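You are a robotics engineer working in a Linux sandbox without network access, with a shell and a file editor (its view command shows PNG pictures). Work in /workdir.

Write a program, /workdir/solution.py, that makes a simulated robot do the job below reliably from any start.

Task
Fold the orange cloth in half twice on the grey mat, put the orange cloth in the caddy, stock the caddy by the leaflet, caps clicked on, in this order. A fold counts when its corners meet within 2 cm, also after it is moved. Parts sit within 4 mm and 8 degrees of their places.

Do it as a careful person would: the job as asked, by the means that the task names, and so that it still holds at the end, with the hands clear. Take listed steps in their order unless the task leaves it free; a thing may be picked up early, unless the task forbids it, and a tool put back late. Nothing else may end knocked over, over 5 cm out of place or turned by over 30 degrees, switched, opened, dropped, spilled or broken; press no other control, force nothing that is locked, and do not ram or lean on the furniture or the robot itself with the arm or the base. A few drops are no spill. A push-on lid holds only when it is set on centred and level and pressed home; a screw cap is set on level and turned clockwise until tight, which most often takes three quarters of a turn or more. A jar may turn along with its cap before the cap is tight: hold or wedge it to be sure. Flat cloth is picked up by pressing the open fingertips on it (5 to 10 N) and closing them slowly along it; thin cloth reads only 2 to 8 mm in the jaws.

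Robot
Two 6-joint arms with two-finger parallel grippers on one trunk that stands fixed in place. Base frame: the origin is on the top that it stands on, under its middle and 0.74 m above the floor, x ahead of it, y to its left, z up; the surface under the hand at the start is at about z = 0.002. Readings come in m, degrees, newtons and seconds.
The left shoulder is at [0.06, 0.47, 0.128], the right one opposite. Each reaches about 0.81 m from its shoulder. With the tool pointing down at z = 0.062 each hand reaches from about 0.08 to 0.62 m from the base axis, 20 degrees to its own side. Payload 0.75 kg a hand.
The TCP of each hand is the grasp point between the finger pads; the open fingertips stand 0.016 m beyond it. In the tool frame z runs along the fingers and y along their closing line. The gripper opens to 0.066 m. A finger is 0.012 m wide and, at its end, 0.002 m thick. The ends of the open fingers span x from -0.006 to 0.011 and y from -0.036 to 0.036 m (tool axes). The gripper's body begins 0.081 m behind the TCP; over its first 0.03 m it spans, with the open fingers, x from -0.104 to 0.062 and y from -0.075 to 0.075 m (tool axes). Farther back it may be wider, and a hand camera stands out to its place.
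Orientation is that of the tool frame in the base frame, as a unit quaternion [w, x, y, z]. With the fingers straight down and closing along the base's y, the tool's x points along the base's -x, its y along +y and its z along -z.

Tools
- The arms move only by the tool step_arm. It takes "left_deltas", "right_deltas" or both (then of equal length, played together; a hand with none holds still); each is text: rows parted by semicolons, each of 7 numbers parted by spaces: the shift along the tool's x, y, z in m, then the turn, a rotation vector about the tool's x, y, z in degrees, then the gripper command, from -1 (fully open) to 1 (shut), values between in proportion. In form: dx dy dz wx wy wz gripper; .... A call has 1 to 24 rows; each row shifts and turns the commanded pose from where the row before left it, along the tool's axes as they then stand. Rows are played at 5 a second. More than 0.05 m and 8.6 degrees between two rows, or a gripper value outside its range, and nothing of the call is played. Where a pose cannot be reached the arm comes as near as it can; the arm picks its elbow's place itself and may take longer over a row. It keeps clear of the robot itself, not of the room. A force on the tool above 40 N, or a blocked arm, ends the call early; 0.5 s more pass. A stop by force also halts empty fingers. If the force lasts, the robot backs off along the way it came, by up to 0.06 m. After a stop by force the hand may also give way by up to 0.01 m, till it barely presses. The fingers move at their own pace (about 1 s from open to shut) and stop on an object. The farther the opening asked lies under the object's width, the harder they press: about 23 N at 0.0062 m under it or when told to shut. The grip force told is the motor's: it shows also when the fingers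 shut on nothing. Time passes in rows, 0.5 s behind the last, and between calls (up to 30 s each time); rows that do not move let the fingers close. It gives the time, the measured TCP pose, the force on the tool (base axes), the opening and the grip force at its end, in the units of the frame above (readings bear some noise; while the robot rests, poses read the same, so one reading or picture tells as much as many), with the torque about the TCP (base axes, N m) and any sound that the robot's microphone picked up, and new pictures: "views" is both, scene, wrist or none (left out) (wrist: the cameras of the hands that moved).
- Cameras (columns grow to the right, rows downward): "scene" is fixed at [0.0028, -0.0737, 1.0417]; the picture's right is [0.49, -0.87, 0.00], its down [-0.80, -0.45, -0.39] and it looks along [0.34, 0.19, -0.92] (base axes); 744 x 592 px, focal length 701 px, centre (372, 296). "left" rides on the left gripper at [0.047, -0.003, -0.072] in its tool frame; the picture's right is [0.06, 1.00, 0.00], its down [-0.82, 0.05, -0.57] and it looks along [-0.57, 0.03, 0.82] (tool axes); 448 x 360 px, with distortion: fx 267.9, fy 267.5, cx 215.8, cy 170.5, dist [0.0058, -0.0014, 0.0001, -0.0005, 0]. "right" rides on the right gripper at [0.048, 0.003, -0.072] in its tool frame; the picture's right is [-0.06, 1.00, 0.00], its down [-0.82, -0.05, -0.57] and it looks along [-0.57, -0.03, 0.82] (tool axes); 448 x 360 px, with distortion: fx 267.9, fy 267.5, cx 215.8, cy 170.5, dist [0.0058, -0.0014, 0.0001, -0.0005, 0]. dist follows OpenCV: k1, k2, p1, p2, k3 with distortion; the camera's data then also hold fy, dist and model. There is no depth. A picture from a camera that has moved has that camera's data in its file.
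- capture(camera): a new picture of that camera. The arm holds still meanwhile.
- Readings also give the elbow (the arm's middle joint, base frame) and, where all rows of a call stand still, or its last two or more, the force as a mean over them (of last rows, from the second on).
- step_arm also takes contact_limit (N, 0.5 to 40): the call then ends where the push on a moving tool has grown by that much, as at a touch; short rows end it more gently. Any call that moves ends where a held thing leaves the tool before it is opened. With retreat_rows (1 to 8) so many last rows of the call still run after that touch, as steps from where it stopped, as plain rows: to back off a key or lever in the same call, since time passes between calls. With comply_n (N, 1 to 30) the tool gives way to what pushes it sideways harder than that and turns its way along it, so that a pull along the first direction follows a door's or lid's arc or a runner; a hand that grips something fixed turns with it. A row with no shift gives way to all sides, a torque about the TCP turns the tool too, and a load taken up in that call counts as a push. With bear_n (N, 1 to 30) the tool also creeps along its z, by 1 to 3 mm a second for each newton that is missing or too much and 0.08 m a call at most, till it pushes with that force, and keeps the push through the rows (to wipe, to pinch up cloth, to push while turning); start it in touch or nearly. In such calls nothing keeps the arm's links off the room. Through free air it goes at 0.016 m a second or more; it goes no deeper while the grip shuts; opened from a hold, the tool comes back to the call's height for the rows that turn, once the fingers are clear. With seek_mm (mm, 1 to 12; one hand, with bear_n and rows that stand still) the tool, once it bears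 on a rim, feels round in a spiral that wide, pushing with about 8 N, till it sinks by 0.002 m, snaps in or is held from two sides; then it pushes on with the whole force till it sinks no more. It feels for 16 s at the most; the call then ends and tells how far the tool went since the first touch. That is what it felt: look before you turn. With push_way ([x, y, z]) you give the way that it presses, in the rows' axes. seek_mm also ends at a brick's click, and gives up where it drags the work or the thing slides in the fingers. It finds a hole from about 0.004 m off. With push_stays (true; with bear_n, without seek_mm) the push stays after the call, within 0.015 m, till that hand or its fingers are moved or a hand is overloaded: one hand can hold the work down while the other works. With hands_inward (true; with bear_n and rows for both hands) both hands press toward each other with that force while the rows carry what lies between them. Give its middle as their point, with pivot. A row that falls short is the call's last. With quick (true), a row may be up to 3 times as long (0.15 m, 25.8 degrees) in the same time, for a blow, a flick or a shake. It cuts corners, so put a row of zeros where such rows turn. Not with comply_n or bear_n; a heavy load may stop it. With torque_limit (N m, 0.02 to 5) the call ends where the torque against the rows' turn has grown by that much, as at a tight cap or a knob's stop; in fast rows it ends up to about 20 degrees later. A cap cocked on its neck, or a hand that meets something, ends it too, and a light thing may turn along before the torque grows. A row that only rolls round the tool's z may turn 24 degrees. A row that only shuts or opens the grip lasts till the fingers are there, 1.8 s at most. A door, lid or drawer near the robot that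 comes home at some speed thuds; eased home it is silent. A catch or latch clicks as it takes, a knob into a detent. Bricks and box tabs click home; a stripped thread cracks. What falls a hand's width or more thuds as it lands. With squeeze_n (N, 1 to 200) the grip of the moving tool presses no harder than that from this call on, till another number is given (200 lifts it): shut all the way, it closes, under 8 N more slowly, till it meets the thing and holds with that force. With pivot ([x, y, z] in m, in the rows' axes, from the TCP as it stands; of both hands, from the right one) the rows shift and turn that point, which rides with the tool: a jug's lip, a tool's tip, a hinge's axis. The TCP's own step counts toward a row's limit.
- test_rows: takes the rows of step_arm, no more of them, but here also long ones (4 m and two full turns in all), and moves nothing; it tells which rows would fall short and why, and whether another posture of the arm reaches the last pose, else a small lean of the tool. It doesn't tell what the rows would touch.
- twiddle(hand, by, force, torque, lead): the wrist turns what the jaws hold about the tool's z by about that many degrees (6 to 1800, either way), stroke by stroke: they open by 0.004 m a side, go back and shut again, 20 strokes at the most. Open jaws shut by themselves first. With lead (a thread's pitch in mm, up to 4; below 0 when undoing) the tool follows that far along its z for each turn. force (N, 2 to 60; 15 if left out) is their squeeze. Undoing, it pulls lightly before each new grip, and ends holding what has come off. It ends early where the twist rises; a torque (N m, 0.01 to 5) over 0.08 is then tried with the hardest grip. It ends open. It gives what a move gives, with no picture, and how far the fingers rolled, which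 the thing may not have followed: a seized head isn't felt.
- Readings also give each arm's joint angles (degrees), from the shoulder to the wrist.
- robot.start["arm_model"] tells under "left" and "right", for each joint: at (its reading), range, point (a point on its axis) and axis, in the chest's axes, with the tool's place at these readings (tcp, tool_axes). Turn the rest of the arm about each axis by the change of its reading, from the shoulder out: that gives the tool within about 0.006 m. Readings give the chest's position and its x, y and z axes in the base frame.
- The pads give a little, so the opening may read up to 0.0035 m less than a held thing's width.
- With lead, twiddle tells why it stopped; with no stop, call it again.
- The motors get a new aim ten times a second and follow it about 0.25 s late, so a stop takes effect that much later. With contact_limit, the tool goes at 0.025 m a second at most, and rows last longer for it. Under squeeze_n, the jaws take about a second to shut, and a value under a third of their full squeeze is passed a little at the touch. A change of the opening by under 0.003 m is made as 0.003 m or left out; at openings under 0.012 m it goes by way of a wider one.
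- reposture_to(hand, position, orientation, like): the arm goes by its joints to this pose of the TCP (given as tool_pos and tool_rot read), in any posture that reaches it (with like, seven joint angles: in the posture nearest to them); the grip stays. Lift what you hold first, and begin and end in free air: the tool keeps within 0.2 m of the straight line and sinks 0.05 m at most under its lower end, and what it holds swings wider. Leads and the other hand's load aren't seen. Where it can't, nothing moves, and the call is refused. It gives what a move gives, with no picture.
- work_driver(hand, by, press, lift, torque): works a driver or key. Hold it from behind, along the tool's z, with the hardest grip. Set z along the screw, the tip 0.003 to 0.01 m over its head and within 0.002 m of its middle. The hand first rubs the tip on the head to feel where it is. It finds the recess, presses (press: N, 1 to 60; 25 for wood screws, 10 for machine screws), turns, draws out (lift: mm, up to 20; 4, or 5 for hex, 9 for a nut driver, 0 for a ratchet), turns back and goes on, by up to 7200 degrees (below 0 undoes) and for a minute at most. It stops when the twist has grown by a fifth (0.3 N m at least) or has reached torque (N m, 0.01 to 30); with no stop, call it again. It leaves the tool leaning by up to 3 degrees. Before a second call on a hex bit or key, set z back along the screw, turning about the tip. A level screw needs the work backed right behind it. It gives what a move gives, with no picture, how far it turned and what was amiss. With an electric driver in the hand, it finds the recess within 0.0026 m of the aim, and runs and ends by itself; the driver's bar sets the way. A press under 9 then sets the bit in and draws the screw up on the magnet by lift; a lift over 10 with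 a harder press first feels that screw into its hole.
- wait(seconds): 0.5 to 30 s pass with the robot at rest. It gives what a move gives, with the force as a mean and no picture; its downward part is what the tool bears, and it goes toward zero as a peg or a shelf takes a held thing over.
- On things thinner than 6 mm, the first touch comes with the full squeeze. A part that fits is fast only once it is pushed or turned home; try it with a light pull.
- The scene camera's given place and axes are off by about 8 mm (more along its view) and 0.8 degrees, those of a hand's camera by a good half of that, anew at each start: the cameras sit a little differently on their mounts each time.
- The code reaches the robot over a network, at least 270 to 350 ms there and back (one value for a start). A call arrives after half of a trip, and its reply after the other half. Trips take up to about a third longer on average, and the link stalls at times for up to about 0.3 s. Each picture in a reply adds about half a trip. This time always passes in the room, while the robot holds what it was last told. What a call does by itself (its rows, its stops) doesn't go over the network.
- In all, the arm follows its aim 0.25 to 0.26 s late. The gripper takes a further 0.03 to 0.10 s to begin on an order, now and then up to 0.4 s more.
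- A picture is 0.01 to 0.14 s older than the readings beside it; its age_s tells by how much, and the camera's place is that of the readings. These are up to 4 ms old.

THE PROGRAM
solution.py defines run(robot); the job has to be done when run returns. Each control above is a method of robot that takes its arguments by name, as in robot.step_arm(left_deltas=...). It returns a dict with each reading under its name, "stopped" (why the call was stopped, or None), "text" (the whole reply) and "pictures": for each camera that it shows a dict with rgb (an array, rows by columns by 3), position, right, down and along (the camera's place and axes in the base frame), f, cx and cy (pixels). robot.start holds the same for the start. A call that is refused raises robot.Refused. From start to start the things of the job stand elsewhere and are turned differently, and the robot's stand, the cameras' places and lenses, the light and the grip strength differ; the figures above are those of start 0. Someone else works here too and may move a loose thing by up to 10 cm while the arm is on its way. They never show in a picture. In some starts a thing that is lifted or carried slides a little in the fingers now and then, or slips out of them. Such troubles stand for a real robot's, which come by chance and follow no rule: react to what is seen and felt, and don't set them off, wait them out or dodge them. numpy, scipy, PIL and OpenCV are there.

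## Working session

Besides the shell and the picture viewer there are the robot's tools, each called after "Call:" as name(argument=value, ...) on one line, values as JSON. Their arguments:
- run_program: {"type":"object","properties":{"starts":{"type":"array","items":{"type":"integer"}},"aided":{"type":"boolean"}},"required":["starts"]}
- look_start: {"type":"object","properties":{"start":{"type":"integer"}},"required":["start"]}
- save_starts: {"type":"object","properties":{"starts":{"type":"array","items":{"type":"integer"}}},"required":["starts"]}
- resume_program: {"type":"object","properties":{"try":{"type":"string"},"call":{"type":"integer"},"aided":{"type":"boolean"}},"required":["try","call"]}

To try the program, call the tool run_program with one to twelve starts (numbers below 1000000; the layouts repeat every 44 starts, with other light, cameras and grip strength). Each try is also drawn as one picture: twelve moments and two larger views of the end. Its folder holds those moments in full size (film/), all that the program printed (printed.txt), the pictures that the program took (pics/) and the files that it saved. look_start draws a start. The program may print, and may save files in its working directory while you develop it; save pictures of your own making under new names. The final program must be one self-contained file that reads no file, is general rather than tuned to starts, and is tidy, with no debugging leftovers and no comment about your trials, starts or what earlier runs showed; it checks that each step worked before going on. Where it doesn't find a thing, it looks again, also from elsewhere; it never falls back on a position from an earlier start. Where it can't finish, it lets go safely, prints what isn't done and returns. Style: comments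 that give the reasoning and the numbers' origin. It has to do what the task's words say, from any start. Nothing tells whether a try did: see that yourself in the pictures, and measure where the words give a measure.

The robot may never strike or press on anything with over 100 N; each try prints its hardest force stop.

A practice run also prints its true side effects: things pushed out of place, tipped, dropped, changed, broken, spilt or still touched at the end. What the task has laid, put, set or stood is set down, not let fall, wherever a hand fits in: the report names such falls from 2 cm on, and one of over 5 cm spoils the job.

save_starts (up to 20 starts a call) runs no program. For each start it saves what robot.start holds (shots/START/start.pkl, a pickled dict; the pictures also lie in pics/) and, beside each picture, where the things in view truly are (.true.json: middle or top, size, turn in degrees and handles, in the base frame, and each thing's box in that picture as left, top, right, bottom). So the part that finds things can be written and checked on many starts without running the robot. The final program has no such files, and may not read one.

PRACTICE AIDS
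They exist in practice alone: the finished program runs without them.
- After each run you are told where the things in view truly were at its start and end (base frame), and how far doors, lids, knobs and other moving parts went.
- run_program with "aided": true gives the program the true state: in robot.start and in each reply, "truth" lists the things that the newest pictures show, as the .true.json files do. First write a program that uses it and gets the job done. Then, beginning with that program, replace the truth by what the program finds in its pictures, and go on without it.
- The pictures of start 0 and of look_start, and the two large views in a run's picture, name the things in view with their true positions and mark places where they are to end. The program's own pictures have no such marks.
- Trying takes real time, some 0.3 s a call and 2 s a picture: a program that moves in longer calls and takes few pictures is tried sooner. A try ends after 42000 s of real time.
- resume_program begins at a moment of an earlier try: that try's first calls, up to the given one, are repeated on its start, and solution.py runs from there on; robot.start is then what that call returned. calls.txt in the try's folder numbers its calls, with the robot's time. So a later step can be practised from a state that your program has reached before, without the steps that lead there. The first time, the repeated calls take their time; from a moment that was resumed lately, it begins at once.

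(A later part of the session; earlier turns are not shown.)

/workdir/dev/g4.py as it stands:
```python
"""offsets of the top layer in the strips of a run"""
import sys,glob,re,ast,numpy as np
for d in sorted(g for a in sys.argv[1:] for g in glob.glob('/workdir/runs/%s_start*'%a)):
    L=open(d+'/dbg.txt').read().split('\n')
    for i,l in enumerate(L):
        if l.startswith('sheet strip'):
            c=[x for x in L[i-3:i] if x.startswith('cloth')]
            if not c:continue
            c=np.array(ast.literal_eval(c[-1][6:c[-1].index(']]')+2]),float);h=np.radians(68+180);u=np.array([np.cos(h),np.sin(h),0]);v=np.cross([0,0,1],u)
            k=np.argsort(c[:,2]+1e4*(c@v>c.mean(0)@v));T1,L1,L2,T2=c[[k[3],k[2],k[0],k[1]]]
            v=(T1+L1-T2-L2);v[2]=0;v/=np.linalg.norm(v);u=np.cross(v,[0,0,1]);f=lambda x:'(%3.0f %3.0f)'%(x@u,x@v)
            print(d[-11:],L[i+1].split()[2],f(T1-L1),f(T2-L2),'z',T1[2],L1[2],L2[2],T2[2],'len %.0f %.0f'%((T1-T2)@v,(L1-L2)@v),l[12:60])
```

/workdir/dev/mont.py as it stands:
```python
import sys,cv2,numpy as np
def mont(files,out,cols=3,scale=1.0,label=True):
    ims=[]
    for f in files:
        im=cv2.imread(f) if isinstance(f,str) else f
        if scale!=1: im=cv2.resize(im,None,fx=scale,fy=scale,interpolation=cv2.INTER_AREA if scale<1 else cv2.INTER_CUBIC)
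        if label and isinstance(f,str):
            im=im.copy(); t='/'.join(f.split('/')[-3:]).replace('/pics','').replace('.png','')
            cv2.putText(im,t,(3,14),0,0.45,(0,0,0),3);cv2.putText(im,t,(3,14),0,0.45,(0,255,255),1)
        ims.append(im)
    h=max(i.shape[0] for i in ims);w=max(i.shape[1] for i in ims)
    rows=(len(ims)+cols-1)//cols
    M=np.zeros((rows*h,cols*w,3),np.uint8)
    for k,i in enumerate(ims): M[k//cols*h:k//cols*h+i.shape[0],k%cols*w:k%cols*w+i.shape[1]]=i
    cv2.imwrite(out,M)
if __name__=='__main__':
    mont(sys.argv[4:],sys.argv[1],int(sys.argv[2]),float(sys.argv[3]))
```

```bash
cd /workdir && cat src/c_arm.py
```

```text
# ---------------------------------------------------------------------------------------------
# Moving the arms
# ---------------------------------------------------------------------------------------------

ROWS_PER_CALL = 24
ROW_TURN = 6.0      # of the 8.6 degrees that a row may turn; the rest is room for the trailing
TRAVEL = 0.03       # m a row (0.15 m/s) in free air
GIVE = 0.2          # degrees that a joint's reading lags for each N m, measured against the table
SAFE_Z = 0.19       # the fingertips then clear the tallest part, 0.118, with a cap in them


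def trailing(side, joints, way):
    """How far each joint's command lies ahead of its reading; way (-1 to 1) is how it last turned.

    Measured in free air: the friction has a fixed part and one that grows with the load, and the
    shoulder also droops under the load.
    """
    load = gravity_torque(side, joints)
    friction = np.array([0.12, 0.15, 0.1, 0.12, 0.12, 0.12]) + np.array([0, 0.1, 0.07, 0, 0, 0]) * np.abs(load)
    return way * friction - np.array([0, 0.17, 0, 0, 0, 0]) * load


class Arms:
    """Both arms, addressed in true poses.

    Rows are steps from the last command, which is never told. It is taken to lie ahead of the
    joint readings by the trailing, so each move also makes up for what the one before fell short.
    """

    def __init__(self, robot, world):
        self.robot, self.world, self.reply = robot, world, robot.start
        self.way = {side: np.zeros(6) for side in SHOULDER}
        self.snaps = 0      # heard so far
        self.lead = {}      # of a command that was left beyond something firm
        self.jaws = {side: self.opening(side) for side in SHOULDER}

    def joints(self, side):
        return inverse(side, *read_pose(self.reply, side))

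    def pose(self, side):
        return self.world.tool_pose(side, self.joints(side))

    def tip(self, side):
        p, R = self.pose(side)
        return p + R @ TIP

    def opening(self, side):
        return self.reply[side + "_opening"]

    def told(self, side):
        """The joint readings that the last command would give in free air."""
        return self.joints(side) + self.lead.get(side, 0)

    def play(self, tracks, look=False, tied=False, **options):
        """Run equally long tracks of (joint readings, opening), one per hand, as rows.

        Says whether they ran to their end. What hands fall short that are tied to something is
        not made up for: that would wind the soft arms up, and they would spring when let go.
        """
        steps = [self.steps(side, track) for side, track in tracks.items()]
        rows = []
        for together in zip(*steps):    # a step that is too long for one row is split
            parts = 1 + int(max(max(norm(shift) / 0.049, norm(turn) / 8.5) for shift, turn, _ in together))
            rows += [[" ".join(f"{v:.6f}" for v in (*shift @ rot(turn * k / parts) / parts, *turn / parts, grip))
                      for shift, turn, grip in together] for k in range(parts)]
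        for first in range(0, len(rows), ROWS_PER_CALL):
            lines = zip(*rows[first:first + ROWS_PER_CALL])
            last = first + ROWS_PER_CALL >= len(rows)
            self.reply = self.robot.step_arm(**{side + "_deltas": "; ".join(own) for side, own in zip(tracks, lines)},
                                             views="wrist" if look and last else "none", **options)
            self.snaps += "snap" in self.reply["text"]
            dbg_move(self, {s: t[first:first + ROWS_PER_CALL] or t for s, t in tracks.items()}, options)  #DBG
            if self.reply["stopped"] or "out of reach" in self.reply["text"]:
                return False
        if tied:
            self.lead.update({side: track[-1][0] - self.joints(side) for side, track in tracks.items()})
        return True

    def steps(self, side, track):
        """(shift, turn, gripper command) from each command of the track to the next."""
        before, steps = self.told(side), []
        self.lead.pop(side, None)
        p0, R0 = forward(side, before + trailing(side, before, self.way[side]))[:2]
        for joints, self.jaws[side] in track:
            # A joint that is asked for a tenth of a degree or more counts as turning that way.
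            self.way[side] = np.clip(self.way[side] + 20 * (joints - before), -1, 1)
            p, R = forward(side, joints + trailing(side, joints, self.way[side]))[:2]
            steps.append((R0.T @ (p - p0), rotvec(R0.T @ R), np.clip(1 - 2 * self.jaws[side] / FULL_OPENING, -1, 1)))
            before, p0, R0 = joints, p, R
        return steps

    def track(self, routes, step):
        """Tracks along routes of poses; the hands pass their n-th poses at the same time."""
        tracks = {side: [] for side in routes}
        here = {side: self.world.tool_pose(side, self.told(side)) for side in routes}
        *_, last = legs = list(zip(*routes.values()))
        for leg in legs:
            count = 0 if leg is not last else 1
            for side, end in zip(routes, leg):
                swing, roll = swing_and_roll(side, here[side], end)
                count = max(count, norm(end[0] - here[side][0]) / step, np.hypot(norm(swing), roll) / ROW_TURN)
            count = int(np.ceil(count - 1e-3))
            for side, end in zip(routes, leg):
                poses = between(side, here[side], end, np.linspace(0, 1, count + 1)[1:])
                tracks[side] += [(self.world.joints_for(side, pose), self.jaws[side]) for pose in poses]
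                here[side] = end
        return tracks

    def move_all(self, routes, step=TRAVEL, rest=0, look=False, **options):
        tracks = self.track(routes, step)
        # A picture is up to 0.14 s older than its readings, so the hand rests a row before it.
        rest = max(rest, int(look))
        return self.play({side: t + t[-1:] * rest for side, t in tracks.items()}, look, **options)

    def move(self, side, *route, **options):
        return self.move_all({side: route}, **options)

    def set_jaws(self, openings, rows=1, look=False, **options):
        tracks = {side: [(self.joints(side), o)
                         for o in np.linspace(self.jaws[side], opening, rows + 1)[1:]]
                  for side, opening in openings.items()}
        return self.play(tracks, look, **options)

    def settle(self, poses, within=0.001, tries=3):
        """Move again till the fingertips lie this close to where the poses put them."""
        for _ in range(tries):
            off = {side: [pose] for side, pose in poses.items()
                   if norm(self.tip(side) - pose[0] - pose[1] @ TIP) > within}
            if off:
                self.move_all(off, rest=1)

    def push(self, side, pose, force=0.0, rows=4):
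        """Go to a pose that may be blocked, and press down on it with this force.

        Each joint is led by its own share of the load. A command that merely lies lower would
        tilt the soft arm and drag the work sideways.
        """
        start, end = self.told(side), self.world.joints_for(side, pose)
        end = end - GIVE * force * jacobian(side, end)[2]
        track = [(joints, self.jaws[side]) for joints in np.linspace(start, end, rows + 1)[1:]]
        self.play({side: track + track[-1:]}, tied=True)

    def view(self, side):
        """The hand's picture at the end of the last move, or a new one."""
        if side not in self.reply.get("pictures", {}):
            self.reply = {**self.reply, "pictures": self.robot.capture(camera=side)["pictures"]}
        return View(self.reply, side, self.world)

    def look(self, poses):
        self.move_all({side: [pose] for side, pose in poses.items()}, look=True)
        return [self.view(side) for side in poses]


# ---------------------------------------------------------------------------------------------
# The first look round
# ---------------------------------------------------------------------------------------------

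def survey_pose(x, y, yaw):
    return np.array([x, y, 0.27]), tool_rot(yaw, -12)


# Places over the table from which the cameras cover all that the hands can reach. The fingers hide
# the lower corners of a picture, so the views overlap and turn.
SURVEY = [{"left": survey_pose(*left), "right": survey_pose(*right)} for left, right in (
    ((0.33, 0.42, 0), (0.27, -0.16, 10)), ((0.30, 0.24, 0), (0.25, -0.30, 40)),
    ((0.33, 0.20, -50), (0.36, -0.34, 90)), ((0.27, 0.32, -110), (0.20, -0.22, -10)),
    ((0.30, 0.42, -150), (0.40, -0.26, 130)), ((0.42, 0.36, -120), (0.30, -0.22, 60)))]
ELSEWHERE = [survey_pose(*place) for place in (
    (0.26, 0.50, 20), (0.40, 0.46, -60), (0.38, 0.24, 60), (0.28, 0.16, 40), (0.22, 0.14, -60),
    (0.26, 0.10, -140), (0.16, 0.24, -150), (0.24, 0.30, 170))]
PARKED = {"left": (np.array([0.30, 0.36, 0.27]), tool_rot(-20)),
          "right": (np.array([0.28, -0.44, 0.27]), tool_rot(20))}


def check_poses(side, target, turns, leans, height):
    """Reachable poses that look at the target from several sides."""
    outward = heading(target - SHOULDER[side])
    poses = [looking_at(target, outward + turn, lean, height) for turn, lean in zip(turns, leans)]
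    return [pose for pose in poses if reachable(side, *pose) and pose[0][0] < 0.45]


def survey(arms):
    """Find the mat and the caddy, and calibrate both arms on them. Gives the views."""
    world = arms.world
    arms.set_jaws({side: FULL_OPENING for side in SHOULDER})
    views = [view for poses in SURVEY for view in arms.look(poses)]
    for side in SHOULDER:
        own = [view for view in views if view.side == side]
        world.mounts[side] = (np.mean([v.given_mount[0] for v in own], 0),
                              Rotation.from_matrix([v.given_mount[1] for v in own]).mean().as_matrix())
        world.learn_cast(own)
    world.adjust(views, ("fingers",), WIDE)

    mat = find_rectangle(views, View.grey, MAT_HALF, MAT_TOP)
    if mat is None:
        raise Trouble("the mat was not found")
    world.put("mat", *mat)
    if not find_caddy(world, [view for view in views if view.side == "left"], ("mat",)):
        raise Trouble("the caddy was not found")
    world.adjust(views, ("mat", "caddy"), WIDE, keep=False)

    # Lower and leaning postures, like those of the work, pin the joints' zeros down.
    middle = world.pose("mat")[0]
    for offset, turns, leans in (((0.12, 0.1), (-25, 25), (25, 10)), ((-0.1, 0.1), (-70, 0, 70), (0, 20, 0)),
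                                 ((0.1, -0.1), (-40, 40), (-15, 15))):
        for pose in check_poses("right", middle + [*offset, 0], turns, leans, 0.16):
            views += arms.look({"right": pose})
    arms.move("right", PARKED["right"])
    for target, turns, leans in ((world.point("caddy", SOCKETS.mean(0)), (-100, -35, 35, 100), (0, -15, 0, 0)),
                                 (middle + [-0.05, 0.13, 0], (-20, 15), (15, 30)),
                                 (middle + [0.08, 0.08, 0], (0,), (35,))):
        for pose in check_poses("left", target, turns, leans, 0.18):
            views += arms.look({"left": pose})
    arms.move("left", PARKED["left"])
    world.adjust(views, ("mat", "caddy"), WIDE)
    return views
```

```bash
cd /workdir && for f in 17 18 19 22 23; do echo "--- x$f"; cut -c1-220 dev/x$f.py; done; ls runs | awk -F_ '{print $1}' | uniq -c | tail -42 | tr '\n' ' '
```

```text
--- x17
def scene(arms,tag):
    r=arms.robot.capture(camera='scene');P=r['pictures']['scene'];t=dbg_truth('orange cloth');c=np.array(t['own_corners']);D=norm(c[:,None]-c)
    m=np.array(t['centre'])-P['position'];u=int(P['cx']+P['f']*(m@P['right'])/(m@P['along']));v=int(P['cy']+P['f']*(m@P['down'])/(m@P['along']))
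    im=np.pad(P['rgb'][...,::-1],((200,200),(200,200),(0,0)))[v+100:v+300,u+100:u+300];im=cv2.resize(np.ascontiguousarray(im),(600,600),interpolation=cv2.INTER_CUBIC)
    cv2.putText(im,tag+' %d'%(D.max()*1e3),(3,40),0,1.4,(0,255,255),3);dbg_img('S_'+tag,im);dbg('scene',tag,'MIS %d'%(D.max()*1e3),(c*1e3).round().astype(int).tolist(),t['top_z'],t['size'] if 'size' in t else '')
def main(robot):
    arms,e=dbg_resume(robot);room=Room(arms.world);S='right'
    sh=look_at_cloth(arms);dbg_look(arms,sh,2);q=sh.frame(10);mid=(q[0]+q[3])/2;way=heading(q[0]-q[3])-90
    edge=sh.edge(mid-toward(way)*.05,way)
    if MODE=='edge':
        op=.046;ch=[(0,at_height(edge-toward(way)*(op/2-.008),.002),(way+f,l,0)) for f in(90,-90) for l in LEANS]
    if MODE=='pleat':
        op=.05;ch=[(0,at_height(edge-toward(way)*.008,.008),(way+f,l,0)) for f in(0,180) for l in LEANS]
    L=.135
    if MODE=='corner':
        way=heading(q[3]-q[1]);c=sh.nearest(q[3]);L=.18
        op=.056;ch=[(0,at_height(q[3]-toward(way)*.024,.002),(way+f,l,0)) for f in(0,180) for l in LEANS]
    st=best_stance(room,{S:ch},op,(0,.05));dbg_plan([st])
    arms.jaws[S]=op;travel(arms,raised(st,.06));lower(arms,st,.005);bear(arms,S,op,5,squeeze_n=200);scene(arms,'down');bear(arms,S,0,1,squeeze_n=20);dbg('pinch',arms.opening(S))
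    tip,ang=st[S]
    for z in(.05,.1,L+.025):
        arms.move(S,tip_pose(at_height(tip,z)-toward(way)*max(0,z-.05)*.6,ang),step=.01,rest=2,tied=True);scene(arms,'z%d'%(z*100));dbg(arms.opening(S))
    end=tip+toward(way)*.02
    for back,z in glide(L,.02):arms.move(S,tip_pose(at_height(end-toward(way)*back,z),ang),step=.012,tied=True)
    scene(arms,'low');let_go(arms,[S],.03);sh=look_at_cloth(arms);dbg_look(arms,sh,2)
MODE='pleat'
--- x18
def second(arms,room,sheet):
    frame=sheet.frame(STRIP_WAY);o,c=(frame[1]+frame[2])/2,(frame[0]+frame[3])/2;out=heading(o-c)
    eo=at_height(sheet.edge(o-toward(out)*.05,out),.005);ec=at_height(sheet.edge(c+toward(out)*.05,out+180),.005)
    ch={'left':margin_choices(ec,out,.005),'right':[(0,eo-toward(out)*.009,(out+f,0,0)) for f in FLIPS]}
    line=ch['left'][0][1]-ch['right'][0][1];turn=wrap(PACKET_WAY+90-heading(line),180);mid=work_place(room.world)+[-.1,.06,0]
    ends={s:mid+g*rot_z(turn)@line/2 for s,g in zip(SHOULDER,(1,-1))}
    plan=plan_laying(room,ch,OP,ends,dict.fromkeys(SHOULDER,turn),PACKET_WAY,glide(SIDE/2,.07))
    tip,(yaw,_,_)=plan[0]['right'];sg=1 if abs(wrap(yaw-out))<90 else -1
    st={'right':(eo-toward(out)*(INSET-.005*np.cos(np.radians(LEAN))),(yaw,sg*LEAN,0))}
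    st=come_down(arms,sheet,st,OP,.004,['right'])
    bear(arms,'right',OP,5,squeeze_n=200);bear(arms,'right',0,1,squeeze_n=20);dbg('pinch',arms.opening('right'))
    arms.move('right',tip_pose(at_height(st['right'][0],.014),st['right'][1]),tied=True)
    arms.move('right',tip_pose(at_height(st['right'][0],.014),(yaw,0,0)),tied=True,look=True);dbg('pinch',arms.opening('right'))
    im=cv2.resize(np.ascontiguousarray(arms.view('right').rgb[0:240,100:340,::-1]),(600,600));dbg_img('S_t',im)
    L={'left':plan[0]['left']};arms.jaws['left']=OP;arms.move('left',aloft('left',raised(L,.05)['left']),raised(L,.05)['left']);lower(arms,L,.005)
    bear(arms,'left',OP,5,squeeze_n=200);bear(arms,'left',0,1,squeeze_n=20);dbg('pinch',arms.opening('left'))
    arms.move_all(one_step(raised(plan[0],.04)),step=.008,tied=True)
    lay(arms,plan)
def main(robot):
    arms,e=dbg_resume(robot);room=Room(arms.world);FILM[0]=1
    sh=look_at_cloth(arms);dbg_corners(arms);second(arms,room,sh);sh=look_at_cloth(arms);dbg_look(arms,sh,2)
OP=.04;LEAN=35;INSET=.0045;FLIPS=(0,)
--- x19
def snap(arms,name):
    im=cv2.resize(np.ascontiguousarray(arms.view('right').rgb[60:300,100:340,::-1]),(600,600),interpolation=cv2.INTER_CUBIC);cv2.putText(im,name,(3,40),0,1.4,(0,255,255),3);dbg_img('S_t',im)
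def main(robot):
    arms,e=dbg_resume(robot);room=Room(arms.world);S='right';FILM[0]=1
    sh=look_at_cloth(arms);dbg_corners(arms);q=sh.frame(STRIP_WAY);mid=(q[1]+q[2])/2;out=heading(mid-(q[0]+q[3])/2)
    edge=sh.edge(mid-toward(out)*.05,out)
    if MODE=='Y':
        op=.056;ch=[(0,at_height(edge-toward(out)*(op/2-.004),.003),(out+f*90,0,f*7)) for f in(1,-1)]
        st=best_stance(room,{S:ch},op,(0,.05));st=come_down(arms,sh,st,op,.005,[S])
        bear(arms,S,op,5,4,squeeze_n=200);snap(arms,'down')
        for o in(.04,.026):bear(arms,S,o,1,4);snap(arms,'%.3f'%o)
        bear(arms,S,0,1,4,squeeze_n=20)
    if MODE=='N':
        op=.04;L=25;ch=[(0,at_height(edge-toward(out)*(.012-.0045),.003),(out+180+f,-s*L,0)) for f,s in((0,1),(180,-1))]
        st=best_stance(room,{S:ch},op,(0,.05));st=come_down(arms,sh,st,op,.005,[S]);tip,ang=st[S]
        tr=arms.track({S:[shifted(arms,S,-toward(out)*.024)]},.005)[S]
        arms.play({S:[(arms.joints(S),op)]*4+tr+tr[-1:]},bear_n=4,push_way=(-arms.pose(S)[1][2]).round(4).tolist());dbg('pinch moved',arms.tip(S)-tip);snap(arms,'pushed')
        rise(arms,[S],.025);st={S:(edge-toward(out)*(.013-.0045),ang)};lower(arms,st,.004);snap(arms,'back')
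        bear(arms,S,op,5,squeeze_n=200);bear(arms,S,0,1,squeeze_n=20)
    dbg('pinch',arms.opening(S));snap(arms,'shut');tip,ang=st[S]
    for k,z in enumerate((.04,.12)):arms.move(S,tip_pose(at_height(tip,z),ang),step=.01,tied=True,rest=1);dbg_leg(arms,k)
    dbg('pinch',arms.opening(S))
MODE='N'
--- x22
def main(robot):
    arms,e=dbg_resume(robot);room=Room(arms.world);S='right'
    sh=look_at_cloth(arms);q=sh.frame(STRIP_WAY);out=heading(q[1]+q[2]-q[0]-q[3])
    for u,op,N,rows in((.88,.04,2,12),(.12,.04,1,12),(.5,.032,2,10)):
        p=q[1]+(q[2]-q[1])*u;edge=sh.edge(p-toward(out)*.05,out)
        ch=[(0,at_height(edge-toward(out)*.022,.003),(out+f,0,0)) for f in(0,180)]
        st=best_stance(room,{S:ch},op,(0,.05));arms.jaws[S]=op;arms.move(S,raised(st,.05)[S]);lower(arms,st,.005)
        j=arms.joints(S);arms.play({S:[(j,op)]*6+[(j,o) for o in np.linspace(op,0,rows)]},bear_n=N,squeeze_n=200);bear(arms,S,0,1,N,squeeze_n=20)
        a=arms.opening(S);arms.move_all(one_step(raised(st,.02)),step=.008,tied=True);dbg('pinch',op,N,a,arms.opening(S));arms.move_all(one_step(raised(st,.008)),step=.008,tied=True);let_go(arms,[S],op)
    sh=look_at_cloth(arms);dbg_look(arms,sh,1)
--- x23
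def snap(arms,name):
    im=cv2.resize(np.ascontiguousarray(arms.view('right').rgb[0:300,70:370,::-1]),(600,600),interpolation=cv2.INTER_CUBIC);cv2.putText(im,name,(3,40),0,1.4,(0,255,255),3);dbg_img('S_t',im)
def rel(arms,tag,u):
    arms.robot.capture(camera='scene');c=np.array(dbg_truth('orange cloth')['own_corners']);v=np.cross(UP,u);o=c.mean(0)
    dbg('pinch',tag,'uvz',(np.c_[(c-o)@u,(c-o)@v,c[:,2]]*1e3).round().astype(int).tolist(),[(arms.tip(s)*1e3).round().astype(int).tolist() for s in SHOULDER],arms.opening('left'),arms.opening('right'))
def main(robot):
    globals().update(variant(VARS))
    arms,e=dbg_resume(robot);room=Room(arms.world);KEEP[0]=1;op=OPL
    sh=look_at_cloth(arms);q=sh.frame(STRIP_WAY);o,c=(q[1]+q[2])/2,(q[0]+q[3])/2;out=heading(o-c);u=toward(out)
    eo=at_height(sh.edge(o-u*.05,out),.005);ec=at_height(sh.edge(c+u*.05,out+180),.005)
    ch={'left':margin_choices(ec-u*DRAG,out,INS),'right':[x for x in edge_choices(eo-u*(DRAG-.004),out+180) if FLIP is None or (abs(wrap(x[2][0]-out))<90)==FLIP]}
    line=ch['left'][0][1]-ch['right'][0][1];turn=wrap(PACKET_WAY+90-heading(line),180);mid=work_place(room.world)+[-.1,.06,0]
    ends={s:mid+g*rot_z(turn)@line/2 for s,g in zip(SHOULDER,(1,-1))}
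    plan=plan_laying(room,ch,op,ends,dict.fromkeys(SHOULDER,turn),PACKET_WAY,glide(SIDE/2,.07));st=plan[0]
    (lt,la),(rt,ra)=st['left'],st['right'];arms.jaws.update(left=op,right=OPR);L={'left':(lt+u*DRAG,la)}
    travel(arms,{**raised(L,.055),**raised({'right':(rt+u*DRAG,ra)},.07)})
    lower(arms,L,.005);bear(arms,'left',op,5,squeeze_n=200);bear(arms,'left',0,1,squeeze_n=20)
    arms.move_all(one_step(raised(L,.012)),tied=True);arms.move_all(one_step(raised({'left':(lt,la)},LZ)),step=.006,rest=1,tied=True)
    arms.move_all(one_step(raised({'right':(rt,ra)},.06)),look=True);snap(arms,'dragged');rel(arms,'dragged',u)
    R={'right':(rt,ra)}
    lower(arms,R,RZ-.004);snap(arms,'down');arms.set_jaws({'right':0},squeeze_n=20)
    arms.move_all(one_step(raised(st,.05)),step=.008,tied=True)
    arms.move_all({s:[tip_pose(*p)] for s,p in plan[1].items()},step=.015,rest=2,tied=True);rel(arms,'hung',u)
    lay(arms,plan)
    sh=look_at_cloth(arms);dbg_look(arms,sh,2)
INS=.016;DRAG=.05;OPR=.044;LZ=.025;RZ=.016;OPL=.044;FLIP=False
VARS=[dict(INS=.026,RZ=.012),dict(INS=.008,OPL=.036,RZ=.012),dict(INS=.036,OPL=.036,RZ=.012)]
      6 024       6 025       1 026       8 027       1 028       1 029       1 030       6 031       1 032       1 033       1 034       1 035       1 036       1 037       1 038       1 039       1 040       1 041       1 042       1 043       1 044       1 045       1 046       1 047       1 048       1 049       1 050       1 051       1 052       1 053       1 054       1 055       1 056       1 057       1 058       1 059       1 060       1 061       1 062       1 063       1 064       8 065 
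```

```bash
cd /workdir && cat src/a_kin.py | sed -n 1,200p; cat dev/c.sh dev/f.sh dev/t7.py dev/x20.py dev/x21.py dev/x16.py dev/x24.py
```

```text
"""Fold a cloth twice, lay it in the caddy and stock the caddy as its leaflet shows.

Lengths are in m and angles in degrees. Poses are (position, rotation matrix) in the base frame.
"""
import itertools

import cv2
import numpy as np
from scipy import ndimage
from scipy.optimize import least_squares
from scipy.spatial.transform import Rotation


class Trouble(Exception):
    """A step that cannot be finished."""


# ---------------------------------------------------------------------------------------------
# Geometry and kinematics
# ---------------------------------------------------------------------------------------------

UP = np.array([0.0, 0.0, 1.0])
FINGERS_DOWN = np.diag([-1.0, 1.0, -1.0])

# The chain of robot.start["arm_model"] with all joints at zero: a turning base, shoulder, elbow
# and a wrist whose three axes meet in one point.
SHOULDER = {"left": np.array([0.06, 0.47, 0.128]), "right": np.array([0.06, -0.47, 0.128])}
UPPER_ARM = np.array([0.0595, 0.0, 0.3])
FOREARM = 0.3
WRIST_TO_TCP = 0.2
JOINT_RANGE = np.array([[-175, 175], [-104, 70], [2, 178], [-175, 175], [-105, 126], [-175, 175]])

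# The gripper. The middle of the fingertips' end lies 0.016 beyond the TCP and, as they span x
# from -0.006 to 0.011, a little to the camera's side.
FULL_OPENING = 0.066
TIP = np.array([0.0023, 0.0, 0.016])
CAMERA_AT = np.array([0.047, 0.0, -0.072])
CAMERA_LOOKS = np.array([-0.573, 0.0, 0.819])


def rot_y(angle):
    c, s = np.cos(np.radians(angle)), np.sin(np.radians(angle))
    return np.array([[c, 0, s], [0, 1, 0], [-s, 0, c]])


def rot_z(angle):
    c, s = np.cos(np.radians(angle)), np.sin(np.radians(angle))
    return np.array([[c, -s, 0], [s, c, 0], [0, 0, 1]])


def rot(vector):
    """The matrix of a rotation vector."""
    return cv2.Rodrigues(np.radians(np.asarray(vector, float)))[0]


def rotvec(matrix):
    return Rotation.from_matrix(matrix).as_rotvec(degrees=True)


def norm(v):
    return np.linalg.norm(v, axis=-1)


def unit(v):
    return v / (norm(v)[..., None] + 1e-12)


def heading(v):
    return np.degrees(np.arctan2(v[1], v[0]))


def toward(angle):
    """The level unit vector with this heading."""
    return rot_z(angle)[:, 0]


def wrap(angle, period=360):
    return (angle + period / 2) % period - period / 2


def at_height(p, z):
    return np.array([p[0], p[1], z])


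def tool_rot(yaw, lean=0.0, bank=0.0):
    """Fingers down with the camera looking along yaw; lean swings the tips forward along yaw.

    The closing line stays level, so that both fingertips meet a flat top together, unless bank
    swings the tips to the left.
    """
    return rot_z(yaw) @ rot([bank, 0, 0]) @ rot_y(-lean) @ FINGERS_DOWN


def forward(side, q):
    """TCP position and rotation at joint angles q, with each joint's point and axis."""
    base = rot_z(q[0])
    upper = base @ rot_y(q[1])
    fore = upper @ rot_y(q[2])
    rolled = fore @ rot_z(q[3])
    bent = rolled @ rot_y(q[4])
    tool = bent @ rot_z(q[5])
    elbow = SHOULDER[side] + upper @ UPPER_ARM
    wrist = elbow + fore[:, 2] * FOREARM
    points = np.array([SHOULDER[side], SHOULDER[side], elbow, wrist, wrist, wrist])
    axes = np.array([UP, base[:, 1], upper[:, 1], fore[:, 2], rolled[:, 1], bent[:, 2]])
    return wrist + tool[:, 2] * WRIST_TO_TCP, tool, points, axes


def inverse(side, p, R):
    """Joint angles for a TCP pose, elbow up and wrist bent down. Out of reach: arm straight."""
    wrist = p - R[:, 2] * WRIST_TO_TCP - SHOULDER[side]
    upper = norm(UPPER_ARM)
    offset = np.degrees(np.arctan2(UPPER_ARM[0], UPPER_ARM[2]))
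    cos_bend = (wrist @ wrist - upper ** 2 - FOREARM ** 2) / (2 * upper * FOREARM)
    bend = np.arccos(np.clip(cos_bend, -1, 1))
    slant = np.arctan2(norm(wrist[:2]), wrist[2])
    slant -= np.arctan2(FOREARM * np.sin(bend), upper + FOREARM * np.cos(bend))
    q = [heading(wrist), np.degrees(slant) - offset, np.degrees(bend) + offset]
    M = (rot_z(q[0]) @ rot_y(q[1] + q[2])).T @ R
    return np.array(q + [heading(M[:, 2]), np.degrees(np.arccos(np.clip(M[2, 2], -1, 1))),
                         heading([-M[2, 0], M[2, 1]])])


def reachable(side, p, R, margin=6):
    """The margin covers the joints' zero errors. A nearly straight elbow or wrist is shunned,
    since there small steps of the tool ask for large turns of the joints."""
    q = inverse(side, p, R)
    inside = np.all(q > JOINT_RANGE[:, 0] + margin) and np.all(q < JOINT_RANGE[:, 1] - margin)
    return bool(inside and q[2] > 28 + margin and q[4] > 15 and abs(q[3]) < 100)


def jacobian(side, q):
    """TCP shift (m) and turn (rad) for one radian of each joint."""
    p, _, points, axes = forward(side, q)
    return np.hstack([np.cross(axes, p - points), axes]).T


def gravity_torque(side, q):
    """The joints' load from rough link masses; only its run with the posture matters."""
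    _, R, points, axes = forward(side, q)
    elbow, wrist = points[2], points[3]
    links = [(2, 0.8, (SHOULDER[side] + elbow) / 2), (3, 0.6, (elbow + wrist) / 2),
             (5, 0.5, wrist + R[:, 2] * 0.07), (6, 0.1, wrist + R @ [-0.06, 0, 0.1])]
    torque = np.zeros(6)
    for joints, mass, centre in links:
        arm = centre - points[:joints]
        torque[:joints] += 9.81 * mass * (arm[:, 0] * axes[:joints, 1] - arm[:, 1] * axes[:joints, 0])
    return torque


def between(side, start, end, fractions):
    """Poses on the straight way. The tool rolls the way round that its last joint allows."""
    (p0, R0), (p1, R1) = start, end
    swing, roll = swing_and_roll(side, start, end)
    return [(p0 + (p1 - p0) * t, rot(swing * t) @ R0 @ rot_z(roll * t)) for t in fractions]


def swing_and_roll(side, start, end):
    R0, R1 = start[1], end[1]
    axis = np.cross(R0[:, 2], R1[:, 2])
    swing = unit(axis) * np.degrees(np.arctan2(norm(axis), R0[:, 2] @ R1[:, 2]))
    roll = heading(((rot(swing) @ R0).T @ R1)[:, 0])
    by_joint = inverse(side, *end)[5] - inverse(side, *start)[5]
    return swing, roll + 360 * np.round((by_joint - roll) / 360)


def looking_at(target, yaw, lean, height):
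    """The TCP pose at this height whose camera has the target in the middle of its picture."""
    R = tool_rot(yaw, lean)
    ray, offset = R @ CAMERA_LOOKS, R @ CAMERA_AT
    return target - ray * (height + offset[2] - target[2]) / -ray[2] - offset, R
# c.sh run : one line per start
for d in /workdir/runs/$1*; do echo -n "${d##*_start}: "; grep -h '^sheet\|^## \(pair\|toss\|MISS\|GONE\|STOP\|GAP\)\|Trouble:\|Error' $d/dbg.txt | sed 's/^## //; s/^sheet \(.\)[a-z]* \([0-9.]*\) .*\] \(MIS \([0-9]*\)\)\? unseen.*/\1\2(\4)/; s/()//; s/\([a-z]\)0\./\1./; s/pair /P/' | cut -c1-60 | tr '\n' ' '; echo; done
# f.sh run : second-fold logs
for d in /workdir/runs/$1*; do echo "== ${d##*/}"; sed -n '/^rel start/,$p' $d/dbg.txt | grep -h '^rel\|^hems\|^slid\|^pinch\|^sheet\|Error' | sed 's/, / /g; s/unseen.*//; s/^rel //' | awk '/^(hems|slid \[ |slid \[-|slid \[[0-9]|pinch)/{printf "%s | ", $0; next}{print}' | sed 's/  */ /g' | cut -c1-170 | head -${2:-9}; done
import sys;sys.path.insert(0,'/workdir/dev')
from fake import *
import lib
lib.dbg=lambda *a:print(*[str(x)[:330] for x in a]) if a[0] not in('shift','pinch','laid with') and not str(a[0])[:1].isspace() and not str(a[0])[:1].isdigit() else None
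Sheet.shift_in=lambda *a:np.zeros(3);Sheet.still_in=lambda *a:True;Arms.view=lambda *a:None
def rect(c,way,l,w):
    g=Map(c-.36,c+.36,.001);P=g.points(0)-c;m=(np.abs(P@toward(way))<l/2)&(np.abs(P@toward(way+90))<w/2);return Sheet(g,m,m*1.,m|True)
for run in sys.argv[1:]:
    sh,w,r=sheet_at(run,'laid');P=work_place(w);print(run,P)
    for name,s,f in(('heap',sh,lambda a,r,s:spread(a,r,s,[])),('flat',rect(P,0,.279,.279),fold_first),('strip',rect(P+[.02,.1,0]-toward(STRIP_WAY)*.072,STRIP_WAY,.144,.279),fold_second),('packet',rect(P+[-.1,.06,0]-toward(PACKET_WAY)*.07,PACKET_WAY,.14,.144),stow)):
        a=Arms(Fake(r),w);t=time.time();print(name,is_flat(s),is_strip(s),is_packet(s),f(a,Room(w),s),'%.1f'%(time.time()-t))
def main(robot):
    arms,e=dbg_resume(robot);room=Room(arms.world)
    sh=look_at_cloth(arms);dbg_corners(arms);fold_first(arms,room,sh);sh=look_at_cloth(arms);dbg_look(arms,sh,1);FILM[0]=1
    fold_second(arms,room,sh);sh=look_at_cloth(arms);dbg_look(arms,sh,2)
def main(robot):
    arms,e=dbg_resume(robot);room=Room(arms.world);FILM[0]=1;KEEP[0]=3
    sh=look_at_cloth(arms);dbg_corners(arms)
    fold_second(arms,room,sh);sh=look_at_cloth(arms);dbg_look(arms,sh,2)
def main(robot):
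    arms=Arms(robot,World());views=survey(arms);room=Room(arms.world);dbg_save('survey',arms)
    note_parts(room,[v for v in views if v.side=='left'][:6],list(PARTS));dbg('found',len(room.feet))
    fold_and_stow(arms,room)
def main(robot):
    arms,e=dbg_resume(robot);room=Room(arms.world);FILM[0]=1
    sh=look_at_cloth(arms);dbg_corners(arms)
    stow(arms,room,sh);sh=look_at_cloth(arms,True);dbg_look(arms,sh,3)
```

```bash
cd /workdir && for f in 25 26 27 28; do echo "--- x$f"; grep -v 'snap\|^def rel\|dbg(' dev/x$f.py | cut -c1-170 | tail -22; done; bash dev/c.sh 065; python dev/g4.py 065
```

```text
--- x25
    globals().update(variant(VARS))
    arms,e=dbg_resume(robot);room=Room(arms.world);KEEP[0]=1;op=.032
    sh=look_at_cloth(arms);q=sh.frame(STRIP_WAY);o,c=(q[1]+q[2])/2,(q[0]+q[3])/2;out=heading(o-c);u=toward(out)
    eo=at_height(sh.edge(o-u*.05,out),.005);ec=at_height(sh.edge(c+u*.05,out+180),.005)
    ch={'left':margin_choices(ec+u*PULL,out,.007),'right':[x for x in margin_choices(eo+u*PULL,out+180,.012) if abs(wrap(x[2][0]-out))>90]}
    line=ch['left'][0][1]-ch['right'][0][1];turn=wrap(PACKET_WAY+90-heading(line),180);mid=work_place(room.world)+[-.1,.06,0]
    ends={s:mid+g*rot_z(turn)@line/2 for s,g in zip(SHOULDER,(1,-1))}
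    plan=plan_laying(room,ch,op,ends,dict.fromkeys(SHOULDER,turn),PACKET_WAY,glide(SIDE/2,.07));st=plan[0]
    (lt,la),(rt,ra)=st['left'],st['right'];arms.jaws.update(left=.066,right=op);L={'left':(lt+u*(.03-PULL),la)};R={'right':(rt-u*PULL,ra)}
    travel(arms,raised({**L,**R},.055));rel(arms,'start',u)
    lower(arms,L,.007)
    if PINCHED:
        bear(arms,'left',op,5,squeeze_n=200);bear(arms,'left',0,1,squeeze_n=20);arms.move_all(one_step(raised(L,.011)),tied=True)
        arms.move_all(one_step(raised({'left':(L['left'][0]-u*.022,la)},.011)),step=.006,rest=1,tied=True)
    else:drag(arms,'left',-u,BACK,4)
    if PINCHED:arms.move_all(one_step(raised({'left':(L['left'][0]-u*.014,la)},.011)),step=.006,rest=1,tied=True);arms.set_jaws({'left':.026},rows=2)
    else:drag(arms,'left',u,.004,0)
    arms.move_all(one_step(raised(st,.05)),step=.008,tied=True)
    lay(arms,plan)
    sh=look_at_cloth(arms);dbg_look(arms,sh,2)
PULL=.025;PINCHED=0;OUTER=.003;BACK=.018
VARS=[{},dict(OUTER=.001,PULL=.04)]
--- x26
    ra=(out+180,LEAN,0)
    for k in range(4):
        arms.jaws['right']=op;travel(arms,raised({'right':(eo-u*.01,ra)},.045),look=True)
        if a-b>=MARGIN-.002:break
        D={'right':(ec+u*.035,(out+180,10,0))};arms.jaws['right']=.066
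        travel(arms,raised(D,.055));lower(arms,D,.007);drag(arms,'right',-u,(MARGIN+.005 if k==0 else .006) if a-b<.002 else MARGIN-(a-b)+.001,4);rise(arms,['right'],.05)
    ch={'left':margin_choices(ec+u*(PULL-.012),out,INS),'right':[(0,eo+u*(PULL-IN2-.005),(out+180,l,0)) for l in (LEAN2,)]}
    line=ch['left'][0][1]-ch['right'][0][1];turn=wrap(PACKET_WAY+90-heading(line),180);mid=work_place(room.world)+[-.1,.06,0]
    ends={s:mid+g*rot_z(turn)@line/2 for s,g in zip(SHOULDER,(1,-1))}
    plan=plan_laying(room,ch,op,ends,dict.fromkeys(SHOULDER,turn),PACKET_WAY,glide(SIDE/2,.07));st=plan[0]
    (lt,la),(rt,ra2)=st['left'],st['right'];R={'right':(eo-u*(IN1+.005*np.cos(np.radians(LEAN))),ra)}
    if LPRESS:lower(arms,{'left':(lt,la)},.005);bear(arms,'left',OPL,5,squeeze_n=200);bear(arms,'left',0,1,squeeze_n=20)
    else:lower(arms,{'left':(lt,la)},.006);arms.set_jaws({'left':0},squeeze_n=20)
    arms.move_all(one_step(raised({'left':(lt,la)},LZ)),step=.008,tied=True);rel(arms,'L shut',u)
    if REGRIP:
        arms.set_jaws({'right':0},squeeze_n=20);rel(arms,'regrip',u)
    arms.move_all(one_step(raised(st,.05)),step=.008,tied=True)
    lay(arms,plan);rel(arms,'laid',toward(PACKET_WAY+90))
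    sh=look_at_cloth(arms);dbg_look(arms,sh,2)
PULL=.025;MARGIN=.012;LEAN=30;LEAN2=20;IN1=.004;IN2=.015;INS=.007;REGRIP=1;OPR=.04;RZ=.018;LZ=.02
REGRIP=0;IN2=.003;IN1=.003;MARGIN=.008;LPRESS=1;OPL=.04
VARS=[dict(LEAN=15,LEAN2=15),dict(LEAN=35,LEAN2=35,LPRESS=0,INS=.004)]
--- x27
def corners_now(arms,tag):
    arms.robot.capture(camera='scene');c=np.array(dbg_truth('orange cloth')['own_corners'])
def main(robot):
    globals().update(variant(VARS))
    arms,e=dbg_resume(robot);room=Room(arms.world)
    sh=look_at_cloth(arms);dbg_look(arms,sh,0);corners_now(arms,'start');f=sh.frame(0)
    for kl,kr in ((0,2),(1,3)):
        c={'left':f[kl],'right':f[kr]};d=unit(c['left']-c['right']);out={'left':d,'right':-d}
        st=best_stance(room,{s:[(0,at_height(c[s]-out[s]*IN,CLOTH_Z),(heading(out[s])+y,lean,0)) for y in (0,90,180,270) for lean in LEANS] for s in c},0,(0,.05))
        dbg_plan([st]);come_down(arms,sh,st,dict.fromkeys(st,OP))
        for pin,wipe in (('left','right'),('right','left')):
            bear(arms,pin,OP,4,PIN,push_stays=True)
            tr=arms.track({wipe:[shifted(arms,wipe,out[wipe]*(IN+.02))]},.006)[wipe];t0=arms.tip(wipe);p0=arms.tip(pin)
            arms.play({wipe:[(arms.joints(wipe),OP)]*3+tr+tr[-1:]},bear_n=WIPE,push_way=(-arms.pose(wipe)[1][2]).round(4).tolist())
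            rise(arms,[wipe],.025)
            if wipe=='right':lower(arms,{wipe:st[wipe]},CLOTH_Z);rise(arms,[pin],.02);lower(arms,{pin:st[pin]},CLOTH_Z)
        rise(arms,SHOULDER)
    sh=look_at_cloth(arms);dbg_look(arms,sh,0)
IN=.05;OP=0;PIN=10;WIPE=2
VARS=[{}]
--- x28
def corners_now(arms,tag):
    arms.robot.capture(camera='scene');c=np.array(dbg_truth('orange cloth')['own_corners'])
def main(robot):
    arms,e=dbg_resume(robot);room=Room(arms.world)
    sh=look_at_cloth(arms);f=sh.frame(0);corners_now(arms,'start');arms.jaws['right']=0
    A=(25,15,0);first=1
    for off in ((-30,20),(-20,30),(-18,18),(-18,6),(-6,18),(-7,7)):
        st={'right':(at_height(f[3]+np.r_[off,0]*1e-3,CLOTH_Z),A)}
        if first:travel(arms,raised(st,.05));first=0
        arms.move_all(one_step(raised(st,.02)));lower(arms,st,CLOTH_Z);bear(arms,'right',0,12,15);rise(arms,['right'],.025);corners_now(arms,off)
    robot.wait(seconds=30);corners_now(arms,'30 s');robot.wait(seconds=30);robot.wait(seconds=30);corners_now(arms,'90 s')
0: l.433 P139b 3-0 l.962 l.989 l.999 l.990 P125f 2-1 l.984 l1.021 s.535(10) p.278(23) <run_path>.Trouble: the cloth is not folded and in the caddy 
1: l.375 P168f 3-2 l.917 l.992 l.962 l1.019 s.536(11) p.274(34) <run_path>.Trouble: the cloth is not folded and in the caddy 
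2: l.292 P203f 3-2 l.962 l1.018 l.986 l1.016 s.535(11) p.518(277) p.518(277) p.518(277) <run_path>.Trouble: the cloth is not folded and in the caddy 
3: l.385 P183f 3-2 l.941 l1.018 s.528(8) p.273(32) <run_path>.Trouble: the cloth is not folded and in the caddy 
5: l.374 P139b 3-0 l.966 l.996 l1.006 l1.007 s.527(2) p.286(29) <run_path>.Trouble: the cloth is not folded and in the caddy 
6: l.301 P184b 0-2 l.425 P154f 0~-1 l.925 l1.002 l.983 l1.019 s.535(14) MISS [0.0, 0.0023] p.446(246) <run_path>.Trouble: the cloth is not folded and in the caddy 
7: l.354 P207b 3-0 l.859 P115b 2-3 l.989 l.994 l1.010 s.517(4) p.284(40) <run_path>.Trouble: the cloth is not folded and in the caddy 
8: l.379 P154f 3-2 l.933 l1.018 s.533(7) MISS [0.0, 0.003] p.457(243) <run_path>.Trouble: the cloth is not folded and in the caddy 
/065_start0 144 (  3   7) ( -9  -5) z 15.0 12.0 9.0 9.0 len 282 271 0.535 [145, 286, 142, 285] [0, 6, 2, 1] MIS 10 u
/065_start1 99 (  8  -6) (  7  -1) z 13.0 6.0 3.0 6.0 len 275 280 0.536 [145, 283, 146, 281] [1, 4, 5, 1] MIS 11 u
/065_start2 103 ( -8   1) ( 10   1) z 3.0 3.0 14.0 18.0 len 276 276 0.535 [144, 283, 145, 282] [1, 4, 5, 0] MIS 11 u
/065_start3 78 ( -5   7) (  5  -1) z 3.0 3.0 3.0 7.0 len 280 272 0.528 [142, 282, 144, 281] [0, 2, 8, 0] MIS 8 un
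/065_start5 116 (  2  -0) ( -1  -0) z 7.0 6.0 3.0 4.0 len 278 278 0.527 [144, 283, 141, 284] [0, 5, 1, 1] MIS 2 un
/065_start6 120 (  7   9) ( -4  -6) z 14.0 6.0 7.0 10.0 len 280 265 0.535 [142, 287, 144, 284] [1, 6, 5, 1] MIS 14 u
/065_start7 118 (  2  -1) (  1  -1) z 8.0 4.0 7.0 9.0 len 277 278 0.517 [137, 288, 144, 280] [5, 6, 6, 0] MIS 4 un
/065_start8 80 ( -5   1) (  6  -2) z 6.0 3.0 10.0 14.0 len 277 274 0.533 [145, 284, 144, 283] [1, 5, 7, 2] MIS 7 un
```

```bash
cd /workdir && for d in runs/0{3[2-9],4,5,6[0-4]}*; do echo -n "${d##*/}: "; grep -h "^MODE\|^VARS\|^OP=" $d/solution.py | cut -c1-60 | tr '\n' ' '; grep -h '^pinch' $d/dbg.txt | cut -c1-50 | head -4 | tr '\n' '|'; grep -h '^sheet' $d/dbg.txt | tail -1 | grep -o 'MIS [0-9]*' | tr '\n' ' '; echo; done | cut -c1-230
```

```text
032_start4: pinch left 0.0|pinch left 0.002|pinch right 0.002|MIS 137 
033_start4: MIS 42 
034_start4: OP=.04;LEAN=35;INSET=.0045;FLIPS=(0,) pinch 0.002|pinch 0.002|pinch 0.0|MIS 232 
035_start4: pinch left 0.0024|pinch right 0.002|pinch left 0.0031|pinch right 0.0024|MIS 42 
036_start4: MODE='Y' pinch 0.0031|pinch 0.0031|
037_start4: MODE='N' pinch moved [0.0113 0.0198 0.0035]|pinch 0.0|pinch 0.0|
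038_start4: pinch left 0.0048|pinch right 0.002|MIS 198 
039_start4: pinch 0.032 10 0.002 0.002|pinch 0.05 10 0.0027 0.0027|pinch 0.032 20 0.002 0.002|pinch 0.04 2 0.0068 0.0071|MIS 50 
040_start4: pinch 0.04 2 0.0024 0.0024|pinch 0.04 1 0.002 0.002|pinch 0.032 2 0.0017 0.0017|MIS 56 
041_start4: pinch left 0.002|pinch right 0.0037|MIS 82 
042_start4: pinch left 0.0017|pinch right 0.0068|MIS 75 
043_start4: pinch drag [ 0.9  9.4 -9.2]|pinch shift -0.005543026558183444|pinch 0.002|pinch drag [ 3.8 -6.2 -0.4]|MIS 132 
044_start4: pinch 0.002|
045_start4: pinch 0.002|pinch shift -0.0036056793149624776|pinch 0.0034|MIS 32 
046_start4: pinch 0.002|pinch shift -0.005324675086452068|pinch 0.0041|MIS 35 
047_start4: pinch 0.002|pinch shift -0.006737068675787183|pinch 0.0041|pinch gap 0.07445949885098335 (np.float64(66.78520|MIS 100 
048_start4: pinch left 0.0037|MIS 35 
049_start4: VARS=[{},dict(OPL=.06,RZ=.022,DRAG=.04,FLIP=False)] pinch variant {}|pinch dragged uvz [[-2, 106, 6], [-2, 108, 5], [1,|pinch shut uvz [[-3, 100, 6], [-2, 101, 5], [2, -1|pinch up uvz [[-1, 90, 5], [-2, 89, 4], [0, -93
050_start4: VARS=[{},dict(OPL=.06,RZ=.022,DRAG=.04,FLIP=False)] pinch variant {'OPL': 0.06, 'RZ': 0.022, 'DRAG': 0|pinch dragged uvz [[4, 111, 6], [5, 117, 5], [-5, |pinch shut uvz [[4, 111, 6], [4, 116, 5], [-5, -12|pinch up uvz 
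051_start4: VARS=[dict(INS=.026,RZ=.012),dict(INS=.008,OPL=.036,RZ=.012) pinch variant {'INS': 0.026, 'RZ': 0.012}|pinch dragged uvz [[-4, 98, 6], [0, 119, 5], [4, -|pinch hung uvz [[-9, 17, 61], [-12, 18, 37], [12, |MIS 41 
052_start4: VARS=[dict(INS=.026,RZ=.012),dict(INS=.008,OPL=.036,RZ=.012) pinch variant {'INS': 0.008, 'OPL': 0.036, 'RZ': 0|pinch dragged uvz [[-7, 100, 7], [-6, 111, 5], [9,|pinch hung uvz [[-4, 7, 70], [-9, 4, 53], [8, -3, |MIS 
053_start4: VARS=[dict(INS=.026,RZ=.012),dict(INS=.008,OPL=.036,RZ=.012) pinch variant {'INS': 0.036, 'OPL': 0.036, 'RZ': 0|pinch dragged uvz [[-4, 104, 7], [4, 127, 5], [1, |pinch hung uvz [[-3, 7, 49], [-1, 3, 20], [0, -3, |MIS 
054_start4: VARS=[{},dict(PINCHED=1)] pinch variant {}|pinch start uvz [[4, 144, 5], [-2, 139, 4], [2, -1|pinch back uvz [[-5, 133, 8], [-2, 139, 6], [2, -1|pinch shift -0.0007380070810452429|MIS 36 
055_start4: VARS=[{},dict(PINCHED=1)] pinch variant {'PINCHED': 1}|pinch start uvz [[5, 144, 5], [-2, 139, 4], [2, -1|pinch back uvz [[-1, 122, 7], [-3, 139, 5], [-2, -|pinch shift -0.0005949455022024114|MIS 32 
056_start4: VARS=[{},dict(OUTER=.001,PULL=.04)] pinch variant {}|pinch start uvz [[5, 144, 5], [-2, 139, 4], [2, -1|pinch back uvz [[1, 138, 6], [-2, 139, 5], [2, -13|pinch hems -0.00799999999999998 -0.013499999999999|MIS 165 
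057_start4: VARS=[{},dict(OUTER=.001,PULL=.04)] pinch variant {'OUTER': 0.001, 'PULL': 0.04}|pinch start uvz [[4, 144, 5], [-2, 139, 4], [2, -1|pinch back uvz [[-9, 136, 7], [-2, 139, 6], [2, -1|pinch hems -0.007749999999999979 -0
058_start4: VARS=[{},dict(REGRIP=0,IN2=.004,LEAN2=30)] pinch variant {}|pinch start [[5, 144, 5], [-2, 139, 4], [2, -139, |pinch hems -0.0014999999999999736 -0.0014999999999|pinch back [[-14, 142, 5], [-2, 139, 6], [2, -139,|MIS 4
059_start4: VARS=[{},dict(REGRIP=0,IN2=.004,LEAN2=30)] pinch variant {'REGRIP': 0, 'IN2': 0.004, 'LEAN2':|pinch start [[5, 144, 5], [-2, 139, 4], [2, -139, |pinch hems -0.0017499999999999738 -0.0017499999999|pinch back [[-11, 142,
060_start4: VARS=[dict(LEAN=15,LEAN2=15),dict(LEAN=35,LEAN2=35,LPRESS=0, pinch variant {'LEAN': 15, 'LEAN2': 15}|pinch start [[5, 144, 5], [-2, 139, 4], [2, -139, |pinch hems -0.0017499999999999738 -0.0017499999999|pinch back [[-6
061_start4: VARS=[dict(LEAN=15,LEAN2=15),dict(LEAN=35,LEAN2=35,LPRESS=0, pinch variant {'LEAN': 35, 'LEAN2': 35, 'LPRESS': |pinch start [[5, 144, 5], [-2, 139, 4], [2, -139, |pinch hems -0.0014999999999999736 -0.0014999999999|pinc
062_start13: VARS=[{}] pinch variant {}|pinch start [[227, 12, 3], [223, -262, 3], [492, -|pinch went [-44. -43.  -4.] [ 1. -1. -0.]|pinch right [[228, -11, 3], [200, -282, 4], [471, |
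063_start13: 
064_start13: pinch start [[227, 12, 3], [223, -262, 3], [492, -|pinch (-30, 20) [[227, 12, 3], [223, -262, 3], [49|pinch (-20, 30) [[227, 12, 3], [223, -262, 3], [49|pinch (-18, 18) [[227, 12, 3], [223, -262, 3], [49|
```

```bash
cd /workdir && cat dev/sv.py; ls runs/036_start4/dbg; grep -v '^ *[0-9]* *[0-9]* [lr] n' runs/036_start4/dbg.txt | cut -c1-200; python dev/sv.py '036_start4' S_ 4 .6
```

```text
"""sv.py 'runglob,runglob' pattern cols scale : montage of saved debug images"""
import sys,glob;sys.path.insert(0,'/workdir/dev')
from mont import mont
fs=[f for r in sys.argv[1].split(',') for d in sorted(glob.glob('/workdir/runs/'+r)) for f in sorted(set(g for p in sys.argv[2].split(',') for g in glob.glob(d+'/dbg/*'+p+'*.jpg')))]
mont(fs,'/workdir/dev/v/a.png',int(sys.argv[3]),float(sys.argv[4]),False);print(len(fs))
008_S_t.jpg
010_S_t.jpg
012_S_t.jpg
014_S_t.jpg
016_S_leg.jpg
018_S_leg.jpg
resumed /workdir/runs/031_start4/state_strip_95.pkl 0.0005000000000000004
cloth [[458, -193, 5], [456, -185, 4], [198, -81, 3], [199, -90, 4]] 0.51 0.018 sides [279   8 278   9] diag [283 274]
shift [ 0.2 -0.1] 43 43
still 719 719 0 35
pinch 0.0031
leg 0 [[425, -203, 3], [430, -190, 4], [192, -95, 3], [195, -108, 3]] [[299, 361, 257], [333, -124, 36]]
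leg 1 [[320, -173, 20], [330, -167, 15], [292, -150, 16], [288, -151, 24]] [[299, 361, 257], [333, -125, 115]]
pinch 0.0031
6
```

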